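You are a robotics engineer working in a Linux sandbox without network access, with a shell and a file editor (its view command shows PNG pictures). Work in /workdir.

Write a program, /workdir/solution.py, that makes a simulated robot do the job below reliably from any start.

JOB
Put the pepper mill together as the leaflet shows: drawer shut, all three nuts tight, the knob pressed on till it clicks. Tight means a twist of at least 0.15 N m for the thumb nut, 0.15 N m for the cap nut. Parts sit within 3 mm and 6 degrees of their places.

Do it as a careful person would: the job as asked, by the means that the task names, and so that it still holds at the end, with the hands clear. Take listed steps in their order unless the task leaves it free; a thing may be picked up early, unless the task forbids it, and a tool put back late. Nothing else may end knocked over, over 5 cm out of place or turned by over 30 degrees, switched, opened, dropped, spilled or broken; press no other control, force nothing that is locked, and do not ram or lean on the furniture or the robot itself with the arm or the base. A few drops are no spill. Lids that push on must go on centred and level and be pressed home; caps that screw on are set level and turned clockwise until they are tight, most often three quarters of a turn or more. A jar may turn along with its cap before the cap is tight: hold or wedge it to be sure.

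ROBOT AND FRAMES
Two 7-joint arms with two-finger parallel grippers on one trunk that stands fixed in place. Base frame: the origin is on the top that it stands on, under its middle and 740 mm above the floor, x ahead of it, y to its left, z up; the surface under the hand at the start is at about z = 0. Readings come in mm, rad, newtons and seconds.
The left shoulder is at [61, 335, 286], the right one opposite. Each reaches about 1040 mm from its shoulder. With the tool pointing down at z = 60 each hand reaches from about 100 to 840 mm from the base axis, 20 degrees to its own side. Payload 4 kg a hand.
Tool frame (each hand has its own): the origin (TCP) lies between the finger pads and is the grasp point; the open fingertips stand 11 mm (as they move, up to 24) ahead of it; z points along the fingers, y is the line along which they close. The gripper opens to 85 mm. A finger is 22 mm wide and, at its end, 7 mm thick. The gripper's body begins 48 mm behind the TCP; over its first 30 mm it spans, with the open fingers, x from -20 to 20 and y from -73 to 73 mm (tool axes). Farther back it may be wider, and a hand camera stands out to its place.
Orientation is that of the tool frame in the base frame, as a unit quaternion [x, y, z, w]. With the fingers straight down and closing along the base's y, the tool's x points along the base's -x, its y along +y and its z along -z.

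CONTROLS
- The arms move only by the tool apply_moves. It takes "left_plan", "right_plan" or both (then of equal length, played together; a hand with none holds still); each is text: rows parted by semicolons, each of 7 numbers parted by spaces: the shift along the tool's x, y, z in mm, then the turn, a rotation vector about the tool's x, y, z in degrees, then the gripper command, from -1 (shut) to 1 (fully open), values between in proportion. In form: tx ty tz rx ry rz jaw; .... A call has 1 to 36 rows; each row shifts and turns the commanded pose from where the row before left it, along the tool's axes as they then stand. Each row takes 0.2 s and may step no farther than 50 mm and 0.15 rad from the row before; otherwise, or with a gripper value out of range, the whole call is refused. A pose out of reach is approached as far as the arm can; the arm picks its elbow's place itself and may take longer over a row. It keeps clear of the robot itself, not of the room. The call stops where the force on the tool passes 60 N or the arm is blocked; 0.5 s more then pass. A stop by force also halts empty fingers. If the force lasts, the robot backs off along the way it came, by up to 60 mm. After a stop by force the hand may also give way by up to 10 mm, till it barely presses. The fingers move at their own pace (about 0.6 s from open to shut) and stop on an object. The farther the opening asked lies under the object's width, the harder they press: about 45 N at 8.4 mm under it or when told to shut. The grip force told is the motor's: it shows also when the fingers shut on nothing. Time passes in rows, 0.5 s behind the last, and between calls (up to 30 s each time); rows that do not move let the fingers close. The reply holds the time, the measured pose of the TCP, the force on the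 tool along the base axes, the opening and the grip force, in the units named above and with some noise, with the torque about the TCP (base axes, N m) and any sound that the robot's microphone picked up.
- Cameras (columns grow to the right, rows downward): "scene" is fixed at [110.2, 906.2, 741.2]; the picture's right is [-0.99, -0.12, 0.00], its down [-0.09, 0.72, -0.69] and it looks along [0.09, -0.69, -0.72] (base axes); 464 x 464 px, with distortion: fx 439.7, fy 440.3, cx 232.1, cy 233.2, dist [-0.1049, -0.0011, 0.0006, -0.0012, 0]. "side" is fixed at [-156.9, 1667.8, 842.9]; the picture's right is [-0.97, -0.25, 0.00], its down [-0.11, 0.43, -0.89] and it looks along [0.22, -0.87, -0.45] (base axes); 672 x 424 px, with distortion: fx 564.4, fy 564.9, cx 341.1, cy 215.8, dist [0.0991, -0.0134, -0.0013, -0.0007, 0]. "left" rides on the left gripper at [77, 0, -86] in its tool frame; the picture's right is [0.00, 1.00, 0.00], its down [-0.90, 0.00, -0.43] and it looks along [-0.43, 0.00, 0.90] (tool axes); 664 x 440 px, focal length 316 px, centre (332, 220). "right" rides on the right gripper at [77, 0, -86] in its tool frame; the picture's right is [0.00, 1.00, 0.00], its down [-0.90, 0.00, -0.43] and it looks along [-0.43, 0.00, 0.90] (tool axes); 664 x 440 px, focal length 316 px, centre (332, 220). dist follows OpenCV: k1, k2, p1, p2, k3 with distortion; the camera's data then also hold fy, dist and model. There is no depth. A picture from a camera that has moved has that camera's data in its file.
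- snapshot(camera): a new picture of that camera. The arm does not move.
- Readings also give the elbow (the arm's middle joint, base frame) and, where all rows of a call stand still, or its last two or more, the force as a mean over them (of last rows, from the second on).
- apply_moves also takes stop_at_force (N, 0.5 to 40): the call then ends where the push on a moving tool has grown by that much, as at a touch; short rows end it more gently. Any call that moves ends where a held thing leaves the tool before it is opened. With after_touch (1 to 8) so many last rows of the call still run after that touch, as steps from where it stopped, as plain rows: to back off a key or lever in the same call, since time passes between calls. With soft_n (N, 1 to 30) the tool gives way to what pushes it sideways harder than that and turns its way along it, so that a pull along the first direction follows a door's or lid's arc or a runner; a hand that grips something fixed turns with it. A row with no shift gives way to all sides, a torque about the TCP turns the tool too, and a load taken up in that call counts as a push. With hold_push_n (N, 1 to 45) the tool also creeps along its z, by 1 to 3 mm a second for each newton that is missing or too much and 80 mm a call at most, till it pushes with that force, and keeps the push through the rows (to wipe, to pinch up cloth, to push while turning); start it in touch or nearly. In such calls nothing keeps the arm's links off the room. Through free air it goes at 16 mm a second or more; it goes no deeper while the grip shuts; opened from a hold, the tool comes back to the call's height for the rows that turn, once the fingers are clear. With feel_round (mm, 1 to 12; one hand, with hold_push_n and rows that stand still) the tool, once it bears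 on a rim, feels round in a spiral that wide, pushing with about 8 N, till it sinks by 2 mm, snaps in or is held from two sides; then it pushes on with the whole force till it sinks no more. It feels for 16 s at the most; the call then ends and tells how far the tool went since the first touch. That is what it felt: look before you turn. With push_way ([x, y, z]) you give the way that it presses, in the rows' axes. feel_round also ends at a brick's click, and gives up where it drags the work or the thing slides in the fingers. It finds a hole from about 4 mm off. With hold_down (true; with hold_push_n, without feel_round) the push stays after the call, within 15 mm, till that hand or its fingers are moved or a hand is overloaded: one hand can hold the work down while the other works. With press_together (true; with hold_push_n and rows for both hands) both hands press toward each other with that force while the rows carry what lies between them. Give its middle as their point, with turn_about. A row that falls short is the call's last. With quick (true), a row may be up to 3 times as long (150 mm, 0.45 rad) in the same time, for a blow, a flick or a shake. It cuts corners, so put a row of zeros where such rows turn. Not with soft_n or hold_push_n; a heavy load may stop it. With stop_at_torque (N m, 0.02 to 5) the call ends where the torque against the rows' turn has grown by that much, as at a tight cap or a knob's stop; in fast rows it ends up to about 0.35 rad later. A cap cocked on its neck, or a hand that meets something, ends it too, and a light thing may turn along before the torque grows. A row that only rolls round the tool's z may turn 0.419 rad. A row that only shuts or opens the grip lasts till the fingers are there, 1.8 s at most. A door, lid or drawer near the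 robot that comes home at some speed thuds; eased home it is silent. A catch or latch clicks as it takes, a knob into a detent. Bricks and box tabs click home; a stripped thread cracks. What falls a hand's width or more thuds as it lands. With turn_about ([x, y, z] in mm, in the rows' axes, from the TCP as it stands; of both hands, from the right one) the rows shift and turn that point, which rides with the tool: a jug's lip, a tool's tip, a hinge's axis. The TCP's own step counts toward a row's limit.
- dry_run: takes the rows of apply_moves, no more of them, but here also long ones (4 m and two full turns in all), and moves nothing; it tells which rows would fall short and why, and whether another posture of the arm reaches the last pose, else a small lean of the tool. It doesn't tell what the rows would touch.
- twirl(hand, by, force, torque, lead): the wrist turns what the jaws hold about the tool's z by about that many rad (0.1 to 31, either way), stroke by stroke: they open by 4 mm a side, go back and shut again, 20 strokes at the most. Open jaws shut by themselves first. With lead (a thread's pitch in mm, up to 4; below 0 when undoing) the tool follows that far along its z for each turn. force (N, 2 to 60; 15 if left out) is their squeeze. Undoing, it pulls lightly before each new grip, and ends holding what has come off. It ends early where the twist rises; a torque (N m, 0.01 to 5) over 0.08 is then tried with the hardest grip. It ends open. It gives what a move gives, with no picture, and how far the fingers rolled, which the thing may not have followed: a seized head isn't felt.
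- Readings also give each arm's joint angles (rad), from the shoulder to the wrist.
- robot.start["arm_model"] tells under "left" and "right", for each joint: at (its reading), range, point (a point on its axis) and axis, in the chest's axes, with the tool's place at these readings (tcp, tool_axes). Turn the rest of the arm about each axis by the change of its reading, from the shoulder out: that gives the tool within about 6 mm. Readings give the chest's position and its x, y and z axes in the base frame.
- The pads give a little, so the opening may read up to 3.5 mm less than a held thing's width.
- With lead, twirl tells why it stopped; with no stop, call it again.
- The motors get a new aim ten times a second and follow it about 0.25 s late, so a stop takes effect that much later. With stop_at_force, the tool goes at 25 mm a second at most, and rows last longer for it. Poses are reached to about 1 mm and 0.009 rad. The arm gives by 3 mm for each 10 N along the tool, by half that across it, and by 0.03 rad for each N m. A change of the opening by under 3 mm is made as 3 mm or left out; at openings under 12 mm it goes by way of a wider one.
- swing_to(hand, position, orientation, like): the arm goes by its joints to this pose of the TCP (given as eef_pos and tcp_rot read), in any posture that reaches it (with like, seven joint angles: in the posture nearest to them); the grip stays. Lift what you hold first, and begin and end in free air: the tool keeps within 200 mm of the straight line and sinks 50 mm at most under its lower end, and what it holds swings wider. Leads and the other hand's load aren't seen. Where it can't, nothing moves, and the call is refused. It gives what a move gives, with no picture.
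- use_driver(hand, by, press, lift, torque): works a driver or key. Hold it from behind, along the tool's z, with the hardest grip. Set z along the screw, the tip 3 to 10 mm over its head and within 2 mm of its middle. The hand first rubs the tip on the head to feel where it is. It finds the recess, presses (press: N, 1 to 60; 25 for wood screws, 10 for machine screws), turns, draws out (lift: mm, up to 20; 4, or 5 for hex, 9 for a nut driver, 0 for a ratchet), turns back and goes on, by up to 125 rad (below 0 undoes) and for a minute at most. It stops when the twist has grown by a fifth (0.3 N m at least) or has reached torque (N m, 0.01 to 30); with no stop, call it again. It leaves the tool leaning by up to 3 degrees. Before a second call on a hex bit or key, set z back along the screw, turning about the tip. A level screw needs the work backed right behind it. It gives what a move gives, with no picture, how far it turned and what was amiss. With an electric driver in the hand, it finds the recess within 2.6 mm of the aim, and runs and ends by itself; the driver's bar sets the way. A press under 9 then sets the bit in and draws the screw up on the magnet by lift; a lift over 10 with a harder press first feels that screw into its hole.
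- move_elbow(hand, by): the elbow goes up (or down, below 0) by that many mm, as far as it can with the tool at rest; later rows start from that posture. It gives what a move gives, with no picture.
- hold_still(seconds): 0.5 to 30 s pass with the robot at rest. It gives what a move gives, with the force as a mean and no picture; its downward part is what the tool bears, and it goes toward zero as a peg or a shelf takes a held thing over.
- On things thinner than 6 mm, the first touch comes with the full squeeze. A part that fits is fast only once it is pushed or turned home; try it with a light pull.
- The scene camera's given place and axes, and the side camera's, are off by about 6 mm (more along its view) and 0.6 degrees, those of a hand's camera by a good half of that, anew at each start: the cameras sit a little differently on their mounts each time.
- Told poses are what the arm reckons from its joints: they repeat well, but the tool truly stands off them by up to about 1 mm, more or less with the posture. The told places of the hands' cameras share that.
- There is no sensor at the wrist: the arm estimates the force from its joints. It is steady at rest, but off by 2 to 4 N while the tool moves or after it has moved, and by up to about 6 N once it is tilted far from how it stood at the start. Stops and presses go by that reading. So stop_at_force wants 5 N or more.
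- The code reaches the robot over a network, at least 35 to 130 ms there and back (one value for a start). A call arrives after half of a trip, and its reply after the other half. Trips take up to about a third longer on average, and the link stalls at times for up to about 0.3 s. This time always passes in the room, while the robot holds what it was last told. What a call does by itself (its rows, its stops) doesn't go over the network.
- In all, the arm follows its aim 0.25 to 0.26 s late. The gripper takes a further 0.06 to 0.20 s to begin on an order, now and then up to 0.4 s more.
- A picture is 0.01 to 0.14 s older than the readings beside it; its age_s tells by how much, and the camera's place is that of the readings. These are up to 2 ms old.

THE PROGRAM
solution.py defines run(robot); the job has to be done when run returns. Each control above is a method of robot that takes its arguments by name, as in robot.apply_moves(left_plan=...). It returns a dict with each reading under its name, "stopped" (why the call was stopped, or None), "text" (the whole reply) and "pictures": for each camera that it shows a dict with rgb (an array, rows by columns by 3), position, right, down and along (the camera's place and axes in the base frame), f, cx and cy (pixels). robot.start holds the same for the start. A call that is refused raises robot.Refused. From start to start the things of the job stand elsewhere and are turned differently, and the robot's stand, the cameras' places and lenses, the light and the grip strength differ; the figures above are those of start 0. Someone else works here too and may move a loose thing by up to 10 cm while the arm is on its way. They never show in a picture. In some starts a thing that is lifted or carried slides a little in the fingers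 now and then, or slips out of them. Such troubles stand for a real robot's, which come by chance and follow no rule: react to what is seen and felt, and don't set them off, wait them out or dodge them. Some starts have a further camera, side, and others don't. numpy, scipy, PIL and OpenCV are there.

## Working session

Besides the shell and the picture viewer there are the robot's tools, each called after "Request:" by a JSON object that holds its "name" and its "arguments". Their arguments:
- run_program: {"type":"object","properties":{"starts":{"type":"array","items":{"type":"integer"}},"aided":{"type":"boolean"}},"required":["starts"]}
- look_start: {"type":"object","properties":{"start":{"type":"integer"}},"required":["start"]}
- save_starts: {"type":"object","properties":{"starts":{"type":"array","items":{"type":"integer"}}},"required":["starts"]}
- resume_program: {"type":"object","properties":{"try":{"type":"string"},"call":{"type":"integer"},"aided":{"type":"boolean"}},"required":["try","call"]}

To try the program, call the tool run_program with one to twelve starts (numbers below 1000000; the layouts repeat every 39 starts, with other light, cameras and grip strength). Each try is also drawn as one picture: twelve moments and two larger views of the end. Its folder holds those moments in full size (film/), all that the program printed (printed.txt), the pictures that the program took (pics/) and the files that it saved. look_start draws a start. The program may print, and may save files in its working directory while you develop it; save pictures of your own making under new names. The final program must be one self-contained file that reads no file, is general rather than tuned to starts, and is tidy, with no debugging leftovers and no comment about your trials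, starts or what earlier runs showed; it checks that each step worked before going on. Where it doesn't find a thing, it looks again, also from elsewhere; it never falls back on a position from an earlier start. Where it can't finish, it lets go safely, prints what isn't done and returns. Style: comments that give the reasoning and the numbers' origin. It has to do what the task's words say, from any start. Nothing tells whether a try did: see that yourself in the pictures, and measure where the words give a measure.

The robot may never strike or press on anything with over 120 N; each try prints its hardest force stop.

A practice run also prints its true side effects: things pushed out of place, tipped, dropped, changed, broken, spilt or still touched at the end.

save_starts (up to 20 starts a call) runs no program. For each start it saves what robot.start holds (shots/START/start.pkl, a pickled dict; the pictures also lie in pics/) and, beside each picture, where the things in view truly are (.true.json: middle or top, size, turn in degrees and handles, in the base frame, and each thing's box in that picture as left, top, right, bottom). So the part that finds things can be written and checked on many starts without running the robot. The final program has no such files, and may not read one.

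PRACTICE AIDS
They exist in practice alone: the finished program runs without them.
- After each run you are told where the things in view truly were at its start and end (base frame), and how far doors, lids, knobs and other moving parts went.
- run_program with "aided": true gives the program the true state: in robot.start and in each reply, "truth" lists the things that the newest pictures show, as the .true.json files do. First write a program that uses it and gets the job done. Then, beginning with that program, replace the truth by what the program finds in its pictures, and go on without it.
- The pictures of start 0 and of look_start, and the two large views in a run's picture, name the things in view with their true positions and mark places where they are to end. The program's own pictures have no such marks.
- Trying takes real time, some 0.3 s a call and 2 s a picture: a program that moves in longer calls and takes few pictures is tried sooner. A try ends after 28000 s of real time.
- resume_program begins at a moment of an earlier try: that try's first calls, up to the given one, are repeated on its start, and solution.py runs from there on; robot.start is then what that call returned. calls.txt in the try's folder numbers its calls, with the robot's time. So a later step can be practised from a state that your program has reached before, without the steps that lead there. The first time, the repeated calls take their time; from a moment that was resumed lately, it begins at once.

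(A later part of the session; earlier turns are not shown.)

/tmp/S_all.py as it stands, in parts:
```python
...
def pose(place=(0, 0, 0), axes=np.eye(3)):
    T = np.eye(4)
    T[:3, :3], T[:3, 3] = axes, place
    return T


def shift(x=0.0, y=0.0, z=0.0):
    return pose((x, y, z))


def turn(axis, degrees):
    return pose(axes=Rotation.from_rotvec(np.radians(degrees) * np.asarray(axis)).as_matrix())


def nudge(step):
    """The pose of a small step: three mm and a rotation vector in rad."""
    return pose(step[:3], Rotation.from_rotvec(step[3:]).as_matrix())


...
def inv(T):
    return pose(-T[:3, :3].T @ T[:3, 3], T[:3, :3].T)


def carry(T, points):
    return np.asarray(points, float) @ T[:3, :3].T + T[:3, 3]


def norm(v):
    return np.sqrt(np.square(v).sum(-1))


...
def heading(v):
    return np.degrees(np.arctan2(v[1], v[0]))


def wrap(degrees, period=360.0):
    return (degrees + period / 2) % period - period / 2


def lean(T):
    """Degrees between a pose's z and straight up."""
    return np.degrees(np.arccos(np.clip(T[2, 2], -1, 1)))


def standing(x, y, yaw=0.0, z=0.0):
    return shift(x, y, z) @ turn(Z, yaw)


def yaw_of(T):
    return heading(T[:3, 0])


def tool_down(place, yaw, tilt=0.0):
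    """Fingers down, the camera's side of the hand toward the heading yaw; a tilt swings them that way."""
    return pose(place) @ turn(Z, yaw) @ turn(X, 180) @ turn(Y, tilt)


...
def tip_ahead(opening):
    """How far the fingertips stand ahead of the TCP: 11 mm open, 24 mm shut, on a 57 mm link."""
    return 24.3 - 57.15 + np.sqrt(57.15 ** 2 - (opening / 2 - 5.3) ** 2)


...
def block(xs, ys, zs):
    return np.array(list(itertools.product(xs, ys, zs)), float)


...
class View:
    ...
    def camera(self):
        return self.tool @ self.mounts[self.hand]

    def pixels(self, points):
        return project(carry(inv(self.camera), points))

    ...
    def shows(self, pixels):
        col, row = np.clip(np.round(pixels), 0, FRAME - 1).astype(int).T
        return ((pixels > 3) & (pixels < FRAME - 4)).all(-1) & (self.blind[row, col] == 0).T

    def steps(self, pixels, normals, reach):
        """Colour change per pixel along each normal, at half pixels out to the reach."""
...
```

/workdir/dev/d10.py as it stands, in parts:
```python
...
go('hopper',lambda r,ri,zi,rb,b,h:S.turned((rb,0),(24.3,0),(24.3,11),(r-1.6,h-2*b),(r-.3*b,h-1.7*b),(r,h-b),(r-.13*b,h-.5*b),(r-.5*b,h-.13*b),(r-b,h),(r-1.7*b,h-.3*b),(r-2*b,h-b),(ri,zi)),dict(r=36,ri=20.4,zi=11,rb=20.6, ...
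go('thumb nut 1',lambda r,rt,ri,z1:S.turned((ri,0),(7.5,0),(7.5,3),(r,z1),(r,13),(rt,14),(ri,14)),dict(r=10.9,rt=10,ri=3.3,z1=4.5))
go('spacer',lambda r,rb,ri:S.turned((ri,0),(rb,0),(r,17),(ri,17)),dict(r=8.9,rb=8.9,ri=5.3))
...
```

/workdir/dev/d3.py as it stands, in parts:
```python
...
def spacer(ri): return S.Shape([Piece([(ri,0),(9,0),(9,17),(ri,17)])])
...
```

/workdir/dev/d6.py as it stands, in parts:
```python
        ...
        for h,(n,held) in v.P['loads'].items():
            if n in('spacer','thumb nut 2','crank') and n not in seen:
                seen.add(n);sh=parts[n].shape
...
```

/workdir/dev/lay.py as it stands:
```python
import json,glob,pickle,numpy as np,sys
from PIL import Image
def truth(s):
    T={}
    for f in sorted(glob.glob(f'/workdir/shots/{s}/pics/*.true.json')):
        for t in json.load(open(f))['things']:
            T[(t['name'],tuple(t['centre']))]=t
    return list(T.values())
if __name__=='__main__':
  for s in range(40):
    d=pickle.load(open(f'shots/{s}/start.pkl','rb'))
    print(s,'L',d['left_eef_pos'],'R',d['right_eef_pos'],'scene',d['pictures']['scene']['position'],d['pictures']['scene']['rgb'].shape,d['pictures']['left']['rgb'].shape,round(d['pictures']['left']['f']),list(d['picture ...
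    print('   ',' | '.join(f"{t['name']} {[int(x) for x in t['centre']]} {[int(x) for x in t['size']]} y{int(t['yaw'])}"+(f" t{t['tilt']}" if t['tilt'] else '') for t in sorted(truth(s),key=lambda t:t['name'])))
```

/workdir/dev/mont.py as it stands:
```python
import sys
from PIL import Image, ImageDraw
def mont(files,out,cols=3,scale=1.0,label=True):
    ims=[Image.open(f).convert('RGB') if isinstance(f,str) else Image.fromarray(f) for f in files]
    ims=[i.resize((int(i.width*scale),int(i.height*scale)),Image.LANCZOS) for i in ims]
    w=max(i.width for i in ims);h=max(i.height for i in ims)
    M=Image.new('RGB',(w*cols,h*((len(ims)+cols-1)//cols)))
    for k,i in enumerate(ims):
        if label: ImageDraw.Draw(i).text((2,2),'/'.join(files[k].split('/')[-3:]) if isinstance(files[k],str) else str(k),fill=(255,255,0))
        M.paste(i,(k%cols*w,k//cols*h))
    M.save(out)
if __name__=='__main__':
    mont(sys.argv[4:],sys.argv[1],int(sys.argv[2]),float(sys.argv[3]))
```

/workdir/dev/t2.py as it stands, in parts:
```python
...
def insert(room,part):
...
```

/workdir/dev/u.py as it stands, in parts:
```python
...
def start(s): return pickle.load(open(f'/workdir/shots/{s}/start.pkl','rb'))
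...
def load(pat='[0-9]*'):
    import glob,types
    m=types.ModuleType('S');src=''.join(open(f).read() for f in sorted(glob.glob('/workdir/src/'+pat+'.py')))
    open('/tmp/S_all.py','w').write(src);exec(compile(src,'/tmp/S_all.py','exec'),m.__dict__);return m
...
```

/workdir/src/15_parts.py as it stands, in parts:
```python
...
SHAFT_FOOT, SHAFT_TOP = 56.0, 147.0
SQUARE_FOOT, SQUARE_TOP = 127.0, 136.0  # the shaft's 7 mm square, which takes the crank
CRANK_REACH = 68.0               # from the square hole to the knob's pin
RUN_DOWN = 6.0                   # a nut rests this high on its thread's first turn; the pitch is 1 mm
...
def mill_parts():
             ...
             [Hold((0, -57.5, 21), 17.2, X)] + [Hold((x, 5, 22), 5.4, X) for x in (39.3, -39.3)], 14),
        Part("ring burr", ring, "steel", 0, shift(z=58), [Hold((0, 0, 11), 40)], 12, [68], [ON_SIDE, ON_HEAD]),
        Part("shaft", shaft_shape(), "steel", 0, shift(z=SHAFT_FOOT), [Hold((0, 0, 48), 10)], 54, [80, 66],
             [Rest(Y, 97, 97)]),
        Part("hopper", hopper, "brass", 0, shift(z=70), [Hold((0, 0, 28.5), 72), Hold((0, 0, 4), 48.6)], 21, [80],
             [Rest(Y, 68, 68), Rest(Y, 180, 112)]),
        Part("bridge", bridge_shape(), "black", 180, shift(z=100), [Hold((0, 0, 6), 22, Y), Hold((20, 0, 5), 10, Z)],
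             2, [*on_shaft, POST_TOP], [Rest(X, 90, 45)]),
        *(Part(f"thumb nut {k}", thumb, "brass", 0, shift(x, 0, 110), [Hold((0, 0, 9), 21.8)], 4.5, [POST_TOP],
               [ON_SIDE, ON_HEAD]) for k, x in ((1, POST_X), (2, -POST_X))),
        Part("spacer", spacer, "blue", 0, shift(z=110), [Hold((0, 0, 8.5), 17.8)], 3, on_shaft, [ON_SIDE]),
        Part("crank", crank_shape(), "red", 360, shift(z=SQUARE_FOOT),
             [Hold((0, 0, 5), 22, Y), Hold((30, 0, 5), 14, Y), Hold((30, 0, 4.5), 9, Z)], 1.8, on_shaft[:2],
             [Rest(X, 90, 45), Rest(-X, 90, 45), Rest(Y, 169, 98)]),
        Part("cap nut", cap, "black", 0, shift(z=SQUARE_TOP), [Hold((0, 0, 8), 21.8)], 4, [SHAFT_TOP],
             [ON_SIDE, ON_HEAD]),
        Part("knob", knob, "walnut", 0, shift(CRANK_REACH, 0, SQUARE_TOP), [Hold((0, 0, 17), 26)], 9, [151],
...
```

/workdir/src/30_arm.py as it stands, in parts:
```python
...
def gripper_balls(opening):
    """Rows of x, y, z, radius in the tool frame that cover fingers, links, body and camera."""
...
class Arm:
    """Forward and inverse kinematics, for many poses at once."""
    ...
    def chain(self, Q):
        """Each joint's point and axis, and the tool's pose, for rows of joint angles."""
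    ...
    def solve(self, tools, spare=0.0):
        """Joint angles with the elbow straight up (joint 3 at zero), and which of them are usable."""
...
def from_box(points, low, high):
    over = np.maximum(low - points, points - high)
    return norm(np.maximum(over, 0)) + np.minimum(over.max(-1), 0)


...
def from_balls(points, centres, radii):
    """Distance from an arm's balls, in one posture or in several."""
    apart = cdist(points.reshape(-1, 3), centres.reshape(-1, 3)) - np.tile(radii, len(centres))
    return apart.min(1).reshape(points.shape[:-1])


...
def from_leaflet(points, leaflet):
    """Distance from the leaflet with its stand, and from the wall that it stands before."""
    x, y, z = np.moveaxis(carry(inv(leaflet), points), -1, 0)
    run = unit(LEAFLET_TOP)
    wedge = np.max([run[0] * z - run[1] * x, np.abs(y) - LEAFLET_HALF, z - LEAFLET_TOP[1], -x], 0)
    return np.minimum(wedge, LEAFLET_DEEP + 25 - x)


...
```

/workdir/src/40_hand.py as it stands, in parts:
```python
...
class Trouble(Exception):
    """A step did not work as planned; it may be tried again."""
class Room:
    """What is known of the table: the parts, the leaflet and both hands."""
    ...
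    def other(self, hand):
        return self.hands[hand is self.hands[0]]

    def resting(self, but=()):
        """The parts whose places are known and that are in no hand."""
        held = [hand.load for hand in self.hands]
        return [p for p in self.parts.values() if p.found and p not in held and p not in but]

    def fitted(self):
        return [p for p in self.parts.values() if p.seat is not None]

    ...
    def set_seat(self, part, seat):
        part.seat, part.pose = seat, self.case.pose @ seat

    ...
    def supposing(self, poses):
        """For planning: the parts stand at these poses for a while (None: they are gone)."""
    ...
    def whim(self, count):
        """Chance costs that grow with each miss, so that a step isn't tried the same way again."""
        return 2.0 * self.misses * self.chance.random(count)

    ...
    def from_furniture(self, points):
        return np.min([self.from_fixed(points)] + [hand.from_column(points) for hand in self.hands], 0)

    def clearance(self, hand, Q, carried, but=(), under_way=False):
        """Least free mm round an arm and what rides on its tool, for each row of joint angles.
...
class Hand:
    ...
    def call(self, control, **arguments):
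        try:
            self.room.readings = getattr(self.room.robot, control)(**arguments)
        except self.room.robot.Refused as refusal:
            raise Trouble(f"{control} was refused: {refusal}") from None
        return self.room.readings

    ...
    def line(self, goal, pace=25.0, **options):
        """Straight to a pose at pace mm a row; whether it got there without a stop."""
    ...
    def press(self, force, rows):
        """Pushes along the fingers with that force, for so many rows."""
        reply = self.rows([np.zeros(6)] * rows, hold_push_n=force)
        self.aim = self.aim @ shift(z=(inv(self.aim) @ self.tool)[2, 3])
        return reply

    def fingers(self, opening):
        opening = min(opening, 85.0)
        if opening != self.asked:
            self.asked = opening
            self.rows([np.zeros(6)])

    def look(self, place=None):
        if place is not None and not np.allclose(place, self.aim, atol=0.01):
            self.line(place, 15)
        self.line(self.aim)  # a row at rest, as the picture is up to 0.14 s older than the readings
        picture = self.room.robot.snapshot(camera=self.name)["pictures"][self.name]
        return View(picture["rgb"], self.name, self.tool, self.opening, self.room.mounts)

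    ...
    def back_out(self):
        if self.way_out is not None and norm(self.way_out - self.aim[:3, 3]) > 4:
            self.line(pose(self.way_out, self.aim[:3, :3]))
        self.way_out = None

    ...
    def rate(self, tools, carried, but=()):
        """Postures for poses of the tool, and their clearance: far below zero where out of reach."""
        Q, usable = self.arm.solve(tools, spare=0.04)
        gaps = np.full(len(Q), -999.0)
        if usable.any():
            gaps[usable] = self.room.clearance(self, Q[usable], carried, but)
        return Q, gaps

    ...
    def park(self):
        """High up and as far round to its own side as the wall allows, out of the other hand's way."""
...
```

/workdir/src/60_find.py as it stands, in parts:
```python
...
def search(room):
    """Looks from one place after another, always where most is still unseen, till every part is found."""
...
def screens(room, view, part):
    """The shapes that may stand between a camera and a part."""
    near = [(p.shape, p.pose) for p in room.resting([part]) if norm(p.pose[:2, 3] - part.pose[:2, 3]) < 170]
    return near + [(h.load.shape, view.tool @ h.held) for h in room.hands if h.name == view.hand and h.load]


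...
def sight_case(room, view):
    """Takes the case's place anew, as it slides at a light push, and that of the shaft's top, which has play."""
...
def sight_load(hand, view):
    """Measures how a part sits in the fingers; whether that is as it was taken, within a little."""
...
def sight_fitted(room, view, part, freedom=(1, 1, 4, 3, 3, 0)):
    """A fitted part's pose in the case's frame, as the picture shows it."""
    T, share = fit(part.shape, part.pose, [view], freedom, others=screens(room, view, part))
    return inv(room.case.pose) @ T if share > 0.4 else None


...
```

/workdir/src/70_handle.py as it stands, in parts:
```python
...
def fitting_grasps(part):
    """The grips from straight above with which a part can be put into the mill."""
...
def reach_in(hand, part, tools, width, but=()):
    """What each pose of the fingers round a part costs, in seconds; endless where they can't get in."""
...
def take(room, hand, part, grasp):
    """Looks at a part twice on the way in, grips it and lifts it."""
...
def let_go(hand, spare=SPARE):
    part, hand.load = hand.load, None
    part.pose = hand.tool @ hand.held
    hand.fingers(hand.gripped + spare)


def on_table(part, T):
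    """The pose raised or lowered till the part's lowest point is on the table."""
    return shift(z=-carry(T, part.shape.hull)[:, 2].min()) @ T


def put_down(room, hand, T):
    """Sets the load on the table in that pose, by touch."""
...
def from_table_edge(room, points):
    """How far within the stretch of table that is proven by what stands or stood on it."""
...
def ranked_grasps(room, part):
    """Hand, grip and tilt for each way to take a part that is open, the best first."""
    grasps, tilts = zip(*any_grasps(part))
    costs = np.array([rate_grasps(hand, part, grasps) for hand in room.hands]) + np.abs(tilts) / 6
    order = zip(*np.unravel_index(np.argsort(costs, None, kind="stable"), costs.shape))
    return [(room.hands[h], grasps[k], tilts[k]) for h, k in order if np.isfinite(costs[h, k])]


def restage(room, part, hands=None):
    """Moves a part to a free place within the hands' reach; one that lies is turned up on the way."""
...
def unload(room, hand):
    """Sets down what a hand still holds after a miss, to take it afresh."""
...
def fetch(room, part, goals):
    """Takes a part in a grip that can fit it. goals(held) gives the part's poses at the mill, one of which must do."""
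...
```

```bash
cd /workdir && cat > src/80_steps.py <<'E'


# ----------------------------------------------------------------------------
# Where the mill is built, and how the two hands share it
# ----------------------------------------------------------------------------

DRAWER_OUT = 106.0  # mm from home at which the drawer's back is just clear of the case's foot
CAGE = 26.0         # an opening that leaves the crank's 20 mm end a little play


def drawer_at(room, out, up):
    return room.case.pose @ shift(0, -out, up) @ room.parts["drawer"].goal


def turning_grip(hand, part, T):
    """The tool's pose round a nut. Strokes go half a turn clockwise, so the wrist starts wound the other way."""
    yaw = heading(T[:3, 3] - hand.arm.shoulder) + 75
    return tool_down(T[:3, 3] + part.tips * Z, yaw) @ shift(z=-tip_ahead(part.holds[0].width))


def sweep(hand, part):
    """The postures of an arm that rolls its hand all round over a nut's place; None if it can't."""
    Q, usable = hand.arm.solve(turning_grip(hand, part, hand.room.case.pose @ part.goal), spare=0.06)
    Q = np.repeat(Q, 25, 0)
    Q[:, 6] = np.linspace(-3, 3, 25)
    mill = [hand.room.case, *hand.room.fitted()]
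    return Q if usable[0] and hand.room.clearance(hand, Q, gripper_balls(34), mill).min() > 5 else None


def turners(room, nut):
    """The hands that can turn a nut, the better first. Turning swings the elbow some 200 mm to either side."""
    ranked = []
    for hand in room.hands:
        Q = sweep(hand, nut)
        if Q is not None:
            points = hand.arm.chain(Q[:1])[0][0]
            wall, reach = from_leaflet(points[3], room.leaflet), norm(points[6, :2] - points[0, :2])
            if wall > 250:
                ranked.append((max(350 - wall, 0) + abs(reach - 450) / 2, hand.name, hand))
    return [hand for *_, hand in sorted(ranked)]


def crank_plan(room, first=0.0):
    """Who turns the cap nut, the crank's heading on the case meanwhile, and the other tool's pose on the crank."""
    cap, crank = room.parts["cap nut"], room.parts["crank"]
    grips = [shift(CRANK_REACH) @ turn(Z, aside) @ tool_down((-4, 0, -2), 180, tilt) @ shift(z=-tip_ahead(CAGE))
             for tilt in (80, 72, 88) for aside in (0, 20, -20)]
    ways = list(itertools.product(first + np.arange(-180, 180, 15), grips))
    tools = np.array([room.case.pose @ crank.goal @ turn(Z, yaw) @ grip for yaw, grip in ways])
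    for turner in turners(room, cap):
        holder, balls = room.other(turner), gripper_balls(CAGE + 20)
        rated = [holder.rate(tools @ shift(z=-back), balls, [room.case, *room.fitted()]) for back in (0, NEAR)]
        centres, radii = holder.arm.balls(rated[0][0], gripper_balls(CAGE))
        apart = (from_balls(centres, *turner.arm.balls(sweep(turner, cap), gripper_balls(34))) - radii).min(1)
        gap = np.min([apart, rated[0][1], rated[1][1]], 0)
        cost = [abs(yaw - first) + 30 * (yaw != first) for yaw, _ in ways] + 3 * np.maximum(15 - gap, 0)
        if gap.max() > 4:
            return turner, *ways[np.where(gap > 4, cost, np.inf).argmin()]
    return None


def in_the_way(room, T):
    """The loose parts in the drawer's lane before that pose of the case, or too close to be taken once it is there."""
    parts = []
    for part in room.resting([room.case]):
        points = carry(inv(T) @ part.pose, part.shape.sparse)
        if (part.name != "drawer" and from_box(points, *LANE).min() < 12
                or T is not room.case.pose and from_box(points, *FOOT).min() < (45 if part.symmetry else 25)):
            parts.append(part)
    return parts


def workable(room, T):
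    """Whether every step can be done with the case in that pose."""
    case, drawer = room.case, room.parts["drawer"]
    grasp = fitting_grasps(drawer)[0]
    if room.from_furniture(carry(T, block((-55, 0, 55), (-196, -130, -62, 0, 62), (10, 60)))).min() < 20:
        return False
    with room.supposing({case: T, **dict.fromkeys(in_the_way(room, T))}):
        tools = [drawer_at(room, out, up) @ grasp.tool for out, up in ((DRAWER_OUT, 0), (0, 0), (-DRAWER_OUT, 132))]
        return (any(np.isfinite(reach_in(hand, drawer, tools, grasp.width, [case])).all() for hand in room.hands)
                and all(turners(room, room.parts[f"thumb nut {k}"]) for k in (1, 2)) and crank_plan(room) is not None)


def berths(room):
    """Poses of the case in which the mill can be built, from the least work to get it there to the most."""
    here = room.case.pose
    places = np.r_[[here[:3, 3]], block(np.arange(150, 520, 30), np.arange(-240, 241, 30), [0])]
    stretch = np.max([np.abs(norm(places[:, :2] - hand.arm.shoulder[:2]) - 480) for hand in room.hands], 0)
    usable = (stretch < 160) & (room.from_furniture(places) > 105) & (from_table_edge(room, places) > 50)
    options = [(4.0 * len(in_the_way(room, here)), here)] if stretch[0] < 190 else []
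    for place, yaw in itertools.product(places[usable], range(-180, 180, 30)):
        T = standing(*place[:2], yaw_of(here) + yaw)
        work = 6 + norm(place - here[:3, 3]) / 100 + abs(yaw) / 90 + 4 * len(in_the_way(room, T))
        options.append((work + room.whim(1)[0] / 4, T))
    return (T for _, T in sorted(options, key=lambda option: option[0]) if workable(room, T))


def case_carrier(room, T):
    """A hand and a grip that can take the case where it stands and set it down in that pose."""
    with room.supposing(dict.fromkeys(in_the_way(room, T))):
        for hand, grasp, _ in ranked_grasps(room, room.case):
            if np.isfinite(reach_in(hand, room.case, [T @ grasp.tool], grasp.width)[0]):
                return hand, grasp
    return None


def make_room(room):
    """Brings the case to where both hands can work on it, if it isn't there, and clears the drawer's lane."""
    for _ in range(10):
        if room.berth is None or np.abs(room.berth - room.case.pose)[:3].sum() < 20 \
                and abs(yaw_of(inv(room.berth) @ room.case.pose)) < 10:
            room.berth = next((T for T in berths(room) if T is room.case.pose or case_carrier(room, T)), None)
        if room.berth is None:
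            break
        parts = in_the_way(room, room.berth)
        if parts:
            restage(room, parts[room.chance.integers(len(parts))])
        elif room.berth is room.case.pose:
            return
        else:
            T, room.berth = room.berth, None
            carrier = case_carrier(room, T)
            if carrier:
                take(room, carrier[0], room.case, carrier[1])
                put_down(room, carrier[0], T)
    raise Trouble("no place where the drawer can go into the case")


# ----------------------------------------------------------------------------
# The leaflet's steps. Each can be run again after a miss and goes on from where things stand.
# ----------------------------------------------------------------------------

# Where to try next when a part catches on an edge: rings 0.7 mm apart, which is about the parts' play.
PECKS = [radius * np.array([np.cos(angle), np.sin(angle), 0])
         for radius, count in ((0.7, 5), (1.4, 8), (2.1, 8)) for angle in np.arange(count) * 2 * np.pi / count]


def sight_work(room, hand, place=None):
    """One picture shows both the case and the load, so that the camera's own error drops out between them."""
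    view = hand.look(place)
    sits = sight_load(hand, view)
    sight_case(room, view)
    if not sits:
        raise Trouble(f"the {hand.load.name} has slid in the fingers")


def come_off(part, why):
    part.seat, part.found, part.done = None, False, False
    return Trouble(f"the {part.name} {why}")


def slide_drawer(room):
    drawer = room.parts["drawer"]
    if drawer.seat is None:
        make_room(room)
        hand = fetch(room, drawer, lambda held: [drawer_at(room, DRAWER_OUT, 0)])

        def at(out, up):
            return drawer_at(room, out, up) @ inv(hand.held)

        hand.go(at(-DRAWER_OUT, 132))  # from before the case its camera sees too little of it
        sight_work(room, hand)
        hand.go(at(DRAWER_OUT, 75))
        hand.line(at(DRAWER_OUT, 2.5), 15)  # the opening is 7 mm higher than the drawer's body, 2.7 than its front
        if not sight_load(hand, hand.look()):
            raise Trouble("the drawer has slid in the fingers")
        try:
            if not hand.line(at(40, 2.5), 3, stop_at_force=7):
                raise Trouble("the drawer has caught")
            sight_case(room, hand.look())
        except Trouble:
            hand.line(at(DRAWER_OUT, 2.5), 10)
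            raise
        hand.line(at(10, 1), 6)
        hand.line(at(-1, 1), 2)
        let_go(hand)
        room.set_seat(drawer, drawer.goal)
        hand.way_out, room.berth = hand.aim[:3, 3] + 60 * Z, None
    shut_drawer(room)


def shut_drawer(room):
    """Looks whether the drawer is home, and if it isn't, pushes it there by its knob."""
    drawer, mill = room.parts["drawer"], [room.case, *room.fitted()]
    grasp = fitting_grasps(drawer)[0]
    hand = min(room.hands, key=lambda h: reach_in(h, drawer, [drawer.pose @ grasp.tool], grasp.width, mill)[0])
    drawer.done = False
    for _ in range(3):
        hand.go(drawer.pose @ grasp.tool @ shift(z=-60))
        hand.fingers(60)
        view = hand.look()
        sight_case(room, view)
        seat = sight_fitted(room, view, drawer, (0, 8, 0, 0, 0, 0))
        if seat is None:
            raise come_off(drawer, "is not in the case")
        room.set_seat(drawer, seat)
        if drawer.goal[1, 3] - seat[1, 3] < 1.2:
            drawer.done = True
            return
        hand.fingers(grasp.width + SPARE)
        hand.line(drawer.pose @ grasp.tool, 4, stop_at_force=10)
        hand.fingers(0)
        hand.line(drawer_at(room, -1.5, 0) @ grasp.tool, 2)
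        hand.fingers(grasp.width + SPARE)
    raise Trouble("the drawer does not shut")


def lower(hand, goal, within):
    """Lowers the load toward a pose by touch, trying beside where it catches; how high over it that ends."""
    centre = aside = np.zeros(3)
    lowest, pecks = np.inf, None
    for count in range(26):
        # The crank's square has 7 degrees of play, so its tries are also turned a little.
        twist = 4 * ((count + 1) % 3 - 1) if hand.load.name == "crank" else 0
        tool = pose(aside) @ goal @ turn(Z, twist) @ inv(hand.held)
        hand.line(shift(z=hand.aim[2, 3] - tool[2, 3] + (4 if count else -3)) @ tool)
        hand.line(shift(z=-3) @ tool, 1.2, stop_at_force=6)
        height = hand.tool[2, 3] - tool[2, 3]
        if height < within:
            return height
        if height < lowest - 2.5:  # past one edge and on the next
            lowest, centre, pecks = height, aside, itertools.cycle(PECKS)
        aside = centre + next(pecks)
    raise Trouble(f"the {hand.load.name} catches {height:.0f} mm over its place")


def bring(room, part, seat, within=2.5):
    """Fetches a part and lowers it on the mill. seat() is its pose on the case, by the latest picture."""
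    def goals(held):  # a round part is so turned that the fingers close across the line of the posts
        spins = [0] if part.symmetry == 360 else np.array([0, 180]) - (0 if part.symmetry else yaw_of(inv(held)))
        return [room.case.pose @ seat() @ turn(Z, spin) for spin in spins]

    hand = fetch(room, part, goals)
    k = reach_in(hand, part, goals(hand.held) @ inv(hand.held), hand.gripped, [room.case, *room.fitted()]).argmin()

    def at(height):
        T = goals(hand.held)[k]
        return shift(z=height - T[2, 3]) @ T @ inv(hand.held)

    top = max(carry(p.pose, p.shape.hull)[:, 2].max() for p in [room.case, *room.fitted()])
    hand.go(at(top + 20))
    sight_work(room, hand)
    sight_work(room, hand, at(part.ledges[0] + 8))
    return hand, lower(hand, goals(hand.held)[k], within)


def leave(room, hand, seat):
    """Lets go of a part on the mill and looks whether it stays as it should."""
    part = hand.load
    let_go(hand, 10)
    room.set_seat(part, seat)
    hand.back_out()
    view = hand.look()
    sight_case(room, view)
    seen = sight_fitted(room, view, part)
    if seen is None or norm((inv(seat) @ seen)[:3, 3]) > 3 or lean(seen) > 8:
        raise come_off(part, "does not sit as it should")


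def on_shaft(room, part, yaw=0.0):
    """A part's place on the case, but centred on the shaft's top as that stands."""
    return standing(*room.parts["shaft"].seat[:2, 3], yaw, part.goal[2, 3])


def stack(room, name):
    """The parts that are simply set in or on: ring burr, shaft, hopper, bridge and spacer."""
    part = room.parts[name]

    def seat():
        return on_shaft(room, part) if SHAFT_TOP in part.ledges else part.goal

    if part.seat is None:
        leave(room, bring(room, part, seat)[0], seat())
    part.done = True


def start_nut(room, nut):
    def seat():
        return on_shaft(room, nut) if SHAFT_TOP in nut.ledges else nut.goal

    if nut.seat is None:
        hand, height = bring(room, nut, seat, RUN_DOWN + 2.5)
        leave(room, hand, shift(z=height) @ seat())


def screw_down(room, hand, nut, short=0.0):
    """Turns a nut down till it is tight, or till it is so many mm short of its seat."""
    tight = False
    for _ in range(8):
        hand.go(turning_grip(hand, nut, nut.pose) @ shift(z=-30))
        hand.fingers(34)
        view = hand.look()
        sight_case(room, view)
        seen = sight_fitted(room, view, nut, (0.2, 0.2, 4, 0, 0, 0))
        if seen is None:
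            raise come_off(nut, "is not on its thread")
        room.set_seat(nut, shift(z=seen[2, 3] - nut.seat[2, 3]) @ nut.seat)
        left = seen[2, 3] - nut.goal[2, 3]
        if short and (tight or left < short + 0.4) or tight and left < 2:
            nut.done = not short
            return
        if not hand.line(turning_grip(hand, nut, nut.pose), 4, stop_at_force=10):
            raise Trouble(f"the fingers met something on their way to the {nut.name}")
        reply = hand.call("twirl", hand=hand.name, by=min(2 * np.pi * (left - short), 31.0) if short else 31.0,
                          force=20, torque=TIGHT, lead=1.0)
        hand.aim, hand.asked, tight = hand.tool, hand.opening, bool(reply["stopped"])
    raise Trouble(f"the {nut.name} does not go down")


TIGHT = 0.35


def thumb_nuts(room):
    """The bridge rocks on the hopper's rim, so the first nut is only drawn tight when the second is down too."""
    first, second = room.parts["thumb nut 1"], room.parts["thumb nut 2"]
    for nut, short in ((first, 0.6), (second, 0), (first, 0)):
        if not nut.done:
            start_nut(room, nut)
            hands = turners(room, nut)
            if not hands:
                raise Trouble(f"no hand has room to turn the {nut.name}")
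            screw_down(room, hands[0], nut, short)


def set_square(room, hand, yaw):
    """Feels for the flats of the shaft's square and turns them to that heading on the case."""
    def at(angle, back=0.0):
        place = carry(room.parts["shaft"].pose, (0, 0, SQUARE_FOOT + 2.5 - SHAFT_FOOT))
        return tool_down(place, angle) @ shift(z=-tip_ahead(8) - back)

    middle = angle = heading(room.case.pose[:3, 3] - hand.arm.shoulder)
    guesses, misfit = middle + np.arange(-45, 45), np.zeros(90)
    hand.go(at(angle, NEAR))
    hand.fingers(20)
    sight_case(room, hand.look())
    for _ in range(8):
        if not hand.line(at(angle), 5, stop_at_force=10):
            raise Trouble("the fingers met something on their way to the shaft")
        hand.fingers(0)
        if hand.opening < 7.5:  # across the flats, within 4 degrees
            hand.line(at(angle + wrap(yaw_of(room.case.pose) + yaw - angle, 90)))
            return hand.fingers(20)
        off = np.radians(guesses - angle)
        misfit = misfit / 2 + (7 * (np.abs(np.cos(off)) + np.abs(np.sin(off))) - hand.opening) ** 2
        angle = guesses[misfit.argmin()]
        hand.fingers(20)
    raise Trouble("the flats of the shaft's square are not to be felt")


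def planned(room, first=0.0):
    plan = crank_plan(room, first)
    if plan is None:
        raise Trouble("the hands have no room to hold the crank and turn the cap nut")
    return plan


def fit_crank(room):
    crank = room.parts["crank"]
    if crank.seat is None:
        hand, yaw, _ = planned(room)
        set_square(room, hand, yaw)
        leave(room, bring(room, crank, lambda: on_shaft(room, crank, yaw))[0], on_shaft(room, crank, yaw))
    crank.done = True


def turn_crank(room, hand, wanted):
    """Looks at the crank and turns it by its hub to the heading wanted(present heading)."""
    crank = room.parts["crank"]
    for _ in range(6):
        # Rolling by rows swings the elbow out, so the way is made in parts, each about the arm's own bearing.
        by = np.clip(wrap(wanted(yaw_of(crank.seat)) - yaw_of(crank.seat)), -70, 70)
        bearing = heading(crank.pose[:3, 3] - hand.arm.shoulder)
        grasp = min(fitting_grasps(crank), key=lambda g: abs(wrap(yaw_of(crank.pose @ g.tool) + by / 2 - bearing)))
        hand.go(crank.pose @ grasp.tool @ shift(z=-NEAR - 10))
        hand.fingers(50)
        view = hand.look()
        sight_case(room, view)
        before, now = yaw_of(crank.seat), sight_crank(room, view)
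        room.set_seat(crank, on_shaft(room, crank, now))
        by = np.clip(wrap(wanted(now) - now), -70, 70)
        if abs(by) < 2:
            return
        if abs(wrap(now - before)) < 15 and hand.line(crank.pose @ grasp.tool, 5, stop_at_force=10):
            hand.fingers(grasp.width - 4)
            hand.line(crank.pose @ turn(Z, by) @ grasp.tool)
            hand.fingers(40)
    raise Trouble("the crank does not turn")


def fit_cap(room):
    """The shaft would turn along with the cap nut, so the other hand's fingers stand round the crank's end."""
    cap, crank = room.parts["cap nut"], room.parts["crank"]
    if cap.done:
        return
    start_nut(room, cap)
    turn_crank(room, planned(room)[0], lambda now: planned(room, now)[1])
    turner, _, grip = planned(room, yaw_of(crank.seat))
    holder = room.other(turner)
    holder.go(crank.pose @ grip @ shift(z=-NEAR))
    holder.fingers(CAGE + 20)
    if not holder.line(crank.pose @ grip, 4, stop_at_force=10):
        raise Trouble("the fingers met something on their way to the crank's end")
    holder.fingers(CAGE)
    holder.stays = True
    try:
        screw_down(room, turner, cap)
    finally:
        turner.park()
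        holder.fingers(CAGE + 20)
        holder.back_out()
        holder.stays = False


def fit_knob(room):
    """The crank is first laid along the bridge, as the leaflet draws it."""
    knob, crank = room.parts["knob"], room.parts["crank"]

    def seat():
        return crank.seat @ inv(crank.goal) @ knob.goal

    if knob.done:
        return
    turn_crank(room, planned(room)[0], lambda now: 0.0)
    hand, _ = bring(room, knob, seat, 10)
    hand.press(30, 15)  # push fits take 24 N at the most
    leave(room, hand, seat())
    knob.done = True
E
cat > src/90_run.py <<'E'


def attempt(room, step, *arguments, tries=8):
    """Runs a step. After a miss the hands set down what they hold, lost parts are sought, and it runs again."""
    for room.misses in range(tries):
        try:
            for hand in room.hands:
                if hand.load:
                    unload(room, hand)
            if room.leaflet is not None:
                search(room)
            return step(room, *arguments)
        except Trouble as trouble:
            print(f"{step.__name__}: {trouble}")
    raise Trouble("giving up")


def build(room):
    attempt(room, first_look, tries=2)
    attempt(room, make_room)
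    for hand in room.hands:
        attempt(room, calibrate, hand)
    attempt(room, slide_drawer)
    for name in ("ring burr", "shaft", "hopper", "bridge"):
        attempt(room, stack, name)
    attempt(room, thumb_nuts)
    attempt(room, stack, "spacer")
    for step in (fit_crank, fit_cap, fit_knob, shut_drawer):
        attempt(room, step)


def run(robot):
    room = Room(robot)
    try:
        build(room)
    except Trouble:
        print("Not done:", ", ".join(p.name for p in room.parts.values() if not p.done and p is not room.case))
    for hand in room.hands:
        try:
            hand.park()
        except Trouble as trouble:
            print(trouble)
E
python - <<'E'
p='/workdir/src/60_find.py';s=open(p).read()
s=s.replace('''    T, share = fit(part.shape, part.pose, [view], freedom, others=screens(room, view, part))
    return inv(room.case.pose) @ T if share > 0.4 else None
''','''    T, share = fit(part.shape, part.pose, [view], freedom, others=screens(room, view, part),
                   axes=room.case.pose[:3, :3])
    return inv(room.case.pose) @ T if share > 0.3 else None


def sight_crank(room, view):
    """The crank's heading on the case. Till the cap nut is tight its end hangs by up to 5 degrees."""
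    crank = room.parts["crank"]
    for turns in ([0], range(10, 360, 10)):
        T, share = max((fit(crank.shape, crank.pose @ turn(Z, angle), [view], (0.3, 0.3, 0.3, 0, 3, 6),
                            others=screens(room, view, crank), axes=(crank.pose @ turn(Z, angle))[:3, :3])
                        for angle in turns), key=lambda found: found[1])
        if share > 0.55:
            return yaw_of(inv(room.case.pose) @ T)
    raise Trouble("the crank does not show")
''')
open(p,'w').write(s)
E
cat > dev/fake.py <<'E'
# kinematic stand-in for the robot with a toy world, to catch plain errors before a real try
import sys,os,pickle,time,traceback,numpy as np
sys.path.insert(0,'/workdir/dev')
from u import *
S=load();
NM={'case':'mill case','drawer':'mill drawer','shaft':'burr shaft','bridge':'bridge bar','spacer':'spacer sleeve','knob':'wooden knob'}
class Fake:
    class Refused(Exception): pass
    def __init__(s,k,events=()):
        s.start=start(k);s.st=dict(s.start);s.st['stopped']=None;s.tr=truth(k);s.log=[];s.n=0;s.events=list(events);s.rng=np.random.default_rng(k)
        s.arm={h:S.Arm(s.start['arm_model'][h],np.array(s.start['chest position'])) for h in S.HANDS}
        s.room=S.Room(s);s.W={};s.hold={h:None for h in S.HANDS};s.snaps=0;s.worst=(99,)
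        for p in s.room.parts.values():
            t=[t for t in s.tr if t['name']==NM.get(p.name,p.name.rstrip(' 12'))][p.name.endswith('2')]
            s.W[p]=S.standing(*t['centre'][:2],t['yaw'])@S.shift(*-p.shape.middle[:2])
        t=[t for t in s.tr if t['name']=='leaflet'][0];s.leaflet=S.standing(*t['centre'][:2],t['yaw']+90)@S.shift(-96.5)
        s.Tt={h:S.pose(s.st[h+'_eef_pos'],S.Rotation.from_quat(s.st[h+'_tcp_rot']).as_matrix()) for h in S.HANDS}
    def set(s,h,T,dt,q=None):
        s.st=dict(s.st);s.Tt[h]=T;s.st[h+'_eef_pos']=T[:3,3].round(1).tolist();s.st[h+'_tcp_rot']=S.Rotation.from_matrix(T[:3,:3]).as_quat()
        if q is None:
            q=np.array(s.st[h+'_joint angles'],float)
            for i in range(3):
                P,A,N=(c[0] for c in s.arm[h].chain(q[None]));J=np.c_[np.cross(A,N[:3,3]-P),300*A].T
                q=q+np.linalg.pinv(J)@np.r_[T[:3,3]-N[:3,3],300*S.Rotation.from_matrix(T[:3,:3]@N[:3,:3].T).as_rotvec()]
        s.st[h+'_joint angles']=q;s.st['time_s']+=dt;s.st['text']='';s.st['stopped']=None
        c,r=s.arm[h].balls(np.array(q)[None],S.gripper_balls(s.st[h+'_width']));g=(S.from_leaflet(c,s.leaflet)-r).min()
        if g<s.worst[0]: s.worst=(round(g),s.n)
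        if s.hold[h]: s.W[s.hold[h][0]]=T@s.hold[h][1]
        return s.st
    def swing_to(s,hand,position,orientation,like):
        s.n+=1
        s.set(hand,S.pose(position,S.Rotation.from_quat(orientation).as_matrix()),.8+2.9*np.abs(np.array(like)-s.st[hand+'_joint angles']).max(),like)
        for e in s.events[:]:
            if e(s,hand): s.events.remove(e)
        return s.st
    def apply_moves(s,**k):
        s.n+=1;h='left' if 'left_plan' in k else 'right';T=s.Tt[h];rows=[np.array(r.split(),float) for r in k[h+'_plan'].split(';')];s.st['time_s']+=.65
        for r in rows:
            assert S.norm(r[:3])<=50 and S.norm(r[3:6])<=8.6
            T=T@S.nudge(np.r_[r[:3],np.radians(r[3:6])]);s.set(h,T,.2)
            if s.hold[h] and 'stop_at_force' in k and r[2]>.5:
                p=s.hold[h][0];rel=S.inv(s.W[s.room.case])@s.W[p];z=p.goal[2,3]+6*('nut' in p.name) if S.norm(rel[:2,3])<72 and p.name!='case' else S.on_table(p,s.W[p])[2,3]
                if s.W[p][2,3]<=z: T=S.shift(z=z-s.W[p][2,3])@T;s.set(h,T,0);s.st['stopped']='force';break
        w=(r[6]+1)*42.5
        if s.hold[h] and w>s.st[h+'_width']+1:
            p=s.hold[h][0];s.hold[h]=None
            if S.carry(s.W[p],p.shape.hull)[:,2].min()<4 and 10<S.lean(s.W[p])<80 and not any(abs(r.tipped-S.lean(s.W[p]))<3 for r in p.rests): s.W[p]=S.standing(*s.W[p][:2,3],S.yaw_of(s.W[p]))
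        if s.hold[h]: return s.st
        if w<s.st[h+'_width']-1 and (w<1 or abs(w-18)<.1):
            c=S.carry(T,(0,0,17));best=min(((S.norm(S.carry(s.W[p],o.point)-c)+(0 if o.across is None else 20-20*abs(T[:3,1]@s.W[p][:3,:3]@o.across)),o.width,p) for p in s.W for o in p.holds),key=lambda x:x[0])
            sh=s.room.parts['shaft']
            if S.norm(S.carry(s.W[sh],(0,0,80))-c)<3 and s.room.parts['crank'].seat is None:
                a=np.radians(S.yaw_of(T)-S.yaw_of(s.W[sh]));best=(0,7*(abs(np.cos(a))+abs(np.sin(a))),sh)
            if best[0]<14: w=best[1];s.hold[h]=(best[2],S.inv(T)@s.W[best[2]]);s.log.append(best[2].name[:4]+h[0].upper()+(str(round(180-S.lean(T))) if S.lean(T)<175 else ''))
        s.st['time_s']+=.4*(abs(w-s.st[h+'_width'])>1);s.st[h+'_width']=w;return s.st
    def twirl(s,hand,by,**k):
        s.n+=1;p=min((p for p in s.W if 'nut' in p.name),key=lambda p:S.norm(s.W[p][:3,3]-s.Tt[hand][:3,3]))
        left=s.W[p][2,3]-p.goal[2,3];d=min(by/6.283,2.2,left);s.W[p]=S.shift(z=-d)@s.W[p];s.set(hand,S.shift(z=-d)@s.Tt[hand],27*d+5)
        s.st['stopped']='the twist at the wrist rose to the torque asked for' if d==left else None;s.st['fingers rolled']=d*6.283;s.st[hand+'_width']=33;return s.st
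    def hold_still(s,seconds): return s.st
    def snapshot(s,camera):
        s.snaps+=1;return dict(pictures={camera:dict(rgb=np.zeros((44,66,3),np.uint8))})
F=[None]
def fit(shape,T,views,freedom,reaches=None,others=(),only=None,axes=None):
    f=F[0];p=min((p for p in f.W if p.shape is shape),key=lambda p:S.norm(f.W[p][:3,3]-T[:3,3]));W=f.W[p]
    if p.symmetry==0: W=W@S.turn(S.Z,S.yaw_of(S.inv(W)@T))
    if p.symmetry==180 and abs(S.yaw_of(S.inv(W)@T))>90: W=W@S.turn(S.Z,180)
    return (W,.9) if S.norm(W[:3,3]-T[:3,3])<12 and abs(S.yaw_of(S.inv(W)@T))<12 else (T,.1)
def spot(room,view,parts):
    f=F[0]
    for p in parts:
        c=S.carry(f.W[p],p.shape.middle)[None];e=view.camera[:3,3]
        if view.shows(view.pixels(c))[0] and S.norm(c-e)[0]<620 and room.from_furniture(np.linspace(c[0],e,20)[1:]).min()>0 and (not p.found or S.norm(p.pose[:3,3]-f.W[p][:3,3])>5): p.pose,p.found=f.W[p],True
S.fit=fit;S.spot=spot;S.find_leaflet=lambda room,views:F[0].leaflet;S.fit_mount=lambda sh,T,v,r:(F[0].W[F[0].room.case],[1]*4)
def go(k,events=()):
    F[0]=f=Fake(k,events);t0=time.process_time();S.print=lambda *a:f.log.append('['+' '.join(map(str,a))+']')
    R=S.Room;S.Room=lambda r:f.room
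    try: S.run(f)
    except Exception: traceback.print_exc()
    S.Room=R;C=f.W[f.room.case]
    err=max(S.norm((S.inv(C@p.goal)@f.W[p])[:3,3]) for p in f.W)
    print(k,'err %.1f'%err,'t%d'%f.st['time_s'],'calls',f.n,'snaps',f.snaps,'cpu %d'%(time.process_time()-t0),'wall',f.worst,' '.join(f.log)[:700],flush=True);return f
if __name__=='__main__':
    for k in sys.argv[1:]: go(int(k))
E
OMP_NUM_THREADS=1 timeout 550 python dev/fake.py 25 0 2>&1 | tail -30
```

```text
25 err 1.4 t1252 calls 406 snaps 93 cpu 5 wall (30, 178) caseR drawL drawL ringR shafR hoppR bridR thumR thumL spacL shafL shafL shafL cranL cap L knobR
0 err 428.1 t1037 calls 378 snaps 95 cpu 8 wall (36, 26) bridL caseL drawL ringL shafL hoppL bridL thumL thumL40 thumR spacL shafL shafL cranL cap L [fit_cap: no clear way for the right hand] [fit_cap: no clear way for the right hand] [fit_cap: no clear way for the right hand] [fit_cap: no clear way for the right hand] [fit_cap: no clear way for the right hand] [fit_cap: no clear way for the right hand] [fit_cap: no clear way for the right hand] [fit_cap: no clear way for the right hand] [Not done: cap nut, knob]
```

```bash
cd /workdir && cat > dev/fakeall.sh <<'E'
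export OMP_NUM_THREADS=1 OPENBLAS_NUM_THREADS=1
F=${1:-dev/fake.py}
python $F $(seq 0 19) > /tmp/fa.txt 2>&1 & python $F $(seq 20 38) > /tmp/fb.txt 2>&1; wait
cat /tmp/fa.txt /tmp/fb.txt | python -c "
import sys,re
for l in sys.stdin:
    l=re.sub(r'(\[[^\]]*\] )\1+',r'\1x ',l.rstrip());l=re.sub(r'(shaf. ){2,}','sq ',l);l=re.sub(r'calls \d+ ','',l);print(l[:260])"
E
bash dev/fakeall.sh
```

```text
0 err 428.1 t1037 snaps 95 cpu 9 wall (36, 26) bridL caseL drawL ringL shafL hoppL bridL thumL thumL40 thumR spacL sq cranL cap L [fit_cap: no clear way for the right hand] x [Not done: cap nut, knob]
1 err 1.4 t1327 snaps 102 cpu 6 wall (40, 198) cap R caseR15 drawR drawR ringR shafR hoppL bridL thumL thumR spacL sq cranR cap R cranL knobL30 knobL
2 err 1.4 t1362 snaps 106 cpu 6 wall (31, 89) shafL drawL ringL shafL hoppL bridL thumL30 thumR thumL spacR sq cranR cap R30 cap L cranL cranL knobL30 knobL
3 err 487.8 t984 snaps 79 cpu 5 wall (31, 180) caseL drawR ringR shafL hoppR15 hoppL bridL thumL thumR spacL sq [fit_crank: no way to move the crank] sq [fit_crank: no way to move the crank] sq [fit_crank: no way to move the crank] sq [fit_crank: no way to mov
4 err 491.6 t281 snaps 38 cpu 3 wall (31, 120) cranR drawR ringL shafL hoppR [stack: no way to move the bridge] x [Not done: bridge, thumb nut 1, thumb nut 2, spacer, crank, cap nut, knob]
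5 err 398.1 t309 snaps 41 cpu 4 wall (68, 77) hoppL drawR drawL ringR shafR hoppR [stack: no way to move the bridge] x [Not done: bridge, thumb nut 1, thumb nut 2, spacer, crank, cap nut, knob]
6 err 1.4 t1459 snaps 142 cpu 10 wall (28, 398) ringL drawR drawR drawR drawR [slide_drawer: the drawer can't be got into a grip that fits it] drawR drawR drawR drawR [slide_drawer: the drawer can't be got into a grip that fits it] drawR drawR drawR drawR [sli
7 err 1.4 t1324 snaps 103 cpu 6 wall (56, 327) drawR caseR drawL ringL15 ringL shafR hoppR bridR thumR thumL spacL sq cranR cap R30 cap R cranR knobR
8 err 1.4 t1285 snaps 103 cpu 7 wall (24, 218) ringR drawL ringR shafR [stack: no clear way for the right hand] x hoppR15 hoppR bridL thumL thumL15 thumL spacL sq cranR cap R30 cap R cranR knobL
9 err 1.4 t1309 snaps 99 cpu 6 wall (22, 111) bridL drawL drawR ringR shafR hoppR bridR thumR thumL spacL sq cranL cap R15 cap R knobR
10 err 380.9 t143 snaps 16 cpu 4 wall (77, 22) caseR [slide_drawer: no way to move the drawer] x [Not done: drawer, ring burr, shaft, hopper, bridge, thumb nut 1, thumb nut 2, spacer, crank, cap nut, knob]
11 err 1.4 t1268 snaps 98 cpu 6 wall (31, 283) caseL drawR drawR ringR shafR hoppR15 hoppR bridR thumL thumR spacR sq cranR cap L cranR knobR
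12 err 428.8 t124 snaps 17 cpu 4 wall (64, 8) caseL [slide_drawer: no way to move the drawer] x [Not done: drawer, ring burr, shaft, hopper, bridge, thumb nut 1, thumb nut 2, spacer, crank, cap nut, knob]
13 err 1.4 t1241 snaps 95 cpu 6 wall (37, 23) bridR drawL ringL shafL15 shafL hoppL bridR thumL thumL spacR sq cranR cap R cranR knobL
14 err 1.4 t1255 snaps 93 cpu 5 wall (22, 82) cap R knobR drawR ringR shafR hoppL bridL thumR thumL spacL shafL cranL cap L cranL knobL
15 err 1.4 t1382 snaps 109 cpu 7 wall (32, 390) caseR drawL ringL15 ringL shafL hoppL15 hoppR bridR thumL thumR spacR sq cranR cap R30 cap L cranR cranR knobR15 knobR
16 err 1.4 t1298 snaps 105 cpu 6 wall (37, 242) bridL caseL drawR ringR shafL hoppR bridL thumR15 thumR thumR15 thumR spacR sq cranR cap R cranR cranR knobR
17 err 403.8 t145 snaps 17 cpu 4 wall (74, 24) hoppR15 [slide_drawer: no way to move the drawer] x [Not done: drawer, ring burr, shaft, hopper, bridge, thumb nut 1, thumb nut 2, spacer, crank, cap nut, knob]
18 err 471.0 t124 snaps 16 cpu 5 wall (99,) caseL [slide_drawer: no way to move the drawer] x [Not done: drawer, ring burr, shaft, hopper, bridge, thumb nut 1, thumb nut 2, spacer, crank, cap nut, knob]
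19 err 536.2 t38 snaps 5 cpu 6 wall (53, 5) [make_room: no place where the drawer can go into the case] x [Not done: drawer, ring burr, shaft, hopper, bridge, thumb nut 1, thumb nut 2, spacer, crank, cap nut, knob]
20 err 1.4 t1281 snaps 92 cpu 5 wall (15, 159) caseR drawL ringR shafR hoppR30 hoppL bridL thumL thumL spacR sq cranR cap R knobL
21 err 1.4 t1303 snaps 94 cpu 5 wall (34, 147) drawL ringR shafR hoppR30 hoppL bridL thumR thumR spacL sq cranR cap R knobL15 knobR
22 err 1.4 t1399 snaps 105 cpu 6 wall (24, 204) drawL caseR drawR ringR shafL hoppR30 hoppL bridL thumL thumR spacR sq cranR cranR cap L cranL cranL knobL
23 err 1.4 t1326 snaps 100 cpu 6 wall (17, 317) caseR drawR ringR15 ringR shafR hoppR bridR thumR thumR spacL sq cranR cap R cranL knobL15 knobL
24 err 1.4 t1289 snaps 96 cpu 6 wall (39, 161) hoppL drawL ringL shafL hoppL bridL thumL thumR spacR sq cranL cap L15 cap L cranL cranL knobL
25 err 1.4 t1252 snaps 93 cpu 6 wall (30, 178) caseR drawL drawL ringR shafR hoppR bridR thumR thumL spacL sq cranL cap L knobR
26 err 413.1 t177 snaps 25 cpu 5 wall (34, 7) ringL thumL caseL [slide_drawer: no way to move the drawer] x [Not done: drawer, ring burr, shaft, hopper, bridge, thumb nut 1, thumb nut 2, spacer, crank, cap nut, knob]
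27 err 310.1 t983 snaps 88 cpu 11 wall (25, 313) bridL drawL ringL shafL hoppR bridL thumR thumL spacR sq cranR cap R [fit_cap: no clear way for the left hand] x [Not done: cap nut, knob]
28 err 1.4 t1230 snaps 86 cpu 4 wall (22, 150) drawR ringL shafL hoppL bridL thumL thumR spacL sq cranR cap R cranL knobL
29 err 1.4 t1511 snaps 146 cpu 12 wall (28, 317) caseL drawL drawL drawL drawL [slide_drawer: the drawer can't be got into a grip that fits it] drawL drawL drawL drawL [slide_drawer: the drawer can't be got into a grip that fits it] drawL drawL drawL drawL [sl
30 err 1.4 t1244 snaps 98 cpu 7 wall (34, 184) hoppL spacL drawR ringR shafR hoppR bridL thumL thumL30 thumL spacL sq cranR cap R cranL knobL
31 err 454.8 t161 snaps 21 cpu 4 wall (57, 2) drawL30 caseL [slide_drawer: no way to move the drawer] x [Not done: drawer, ring burr, shaft, hopper, bridge, thumb nut 1, thumb nut 2, spacer, crank, cap nut, knob]
32 err 1.4 t1308 snaps 101 cpu 6 wall (25, 432) caseR drawR drawL ringL15 ringL shafR hoppL bridL thumL thumR spacR sq cranR cap L cranR cranR knobR
33 err 1.4 t1250 snaps 90 cpu 5 wall (43, 317) caseL drawR ringL shafR hoppL bridL thumL thumL spacL sq cranL cap L cranL knobL
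34 err 1.4 t1360 snaps 99 cpu 6 wall (25, 332) caseR drawL ringR30 ringL shafL hoppL bridL thumR thumL spacR sq cranL cap R cranL cranL knobR15 knobR
35 err 1.4 t1298 snaps 97 cpu 6 wall (40, 350) caseR drawL ringL shafL hoppR bridR thumR thumR spacR sq cranR cap R30 cap L cranR cranR knobR
36 err 1.4 t1228 snaps 96 cpu 6 wall (42, 365) ringR caseR drawR ringR shafR hoppL bridL thumL thumL spacL sq cranL cap L cranL knobL
37 err 652.3 t149 snaps 16 cpu 1 wall (46, 14) hoppR drawL [slide_drawer: no clear way for the left hand] [slide_drawer: no free place for the drawer] x [Not done: drawer, ring burr, shaft, hopper, bridge, thumb nut 1, thumb nut 2, spacer, crank, cap nut, knob
38 err 1.4 t1255 snaps 91 cpu 5 wall (16, 128) drawL ringL shafR hoppR bridR thumR thumL spacR sq cranL cap R cranL knobL15 knobL
```

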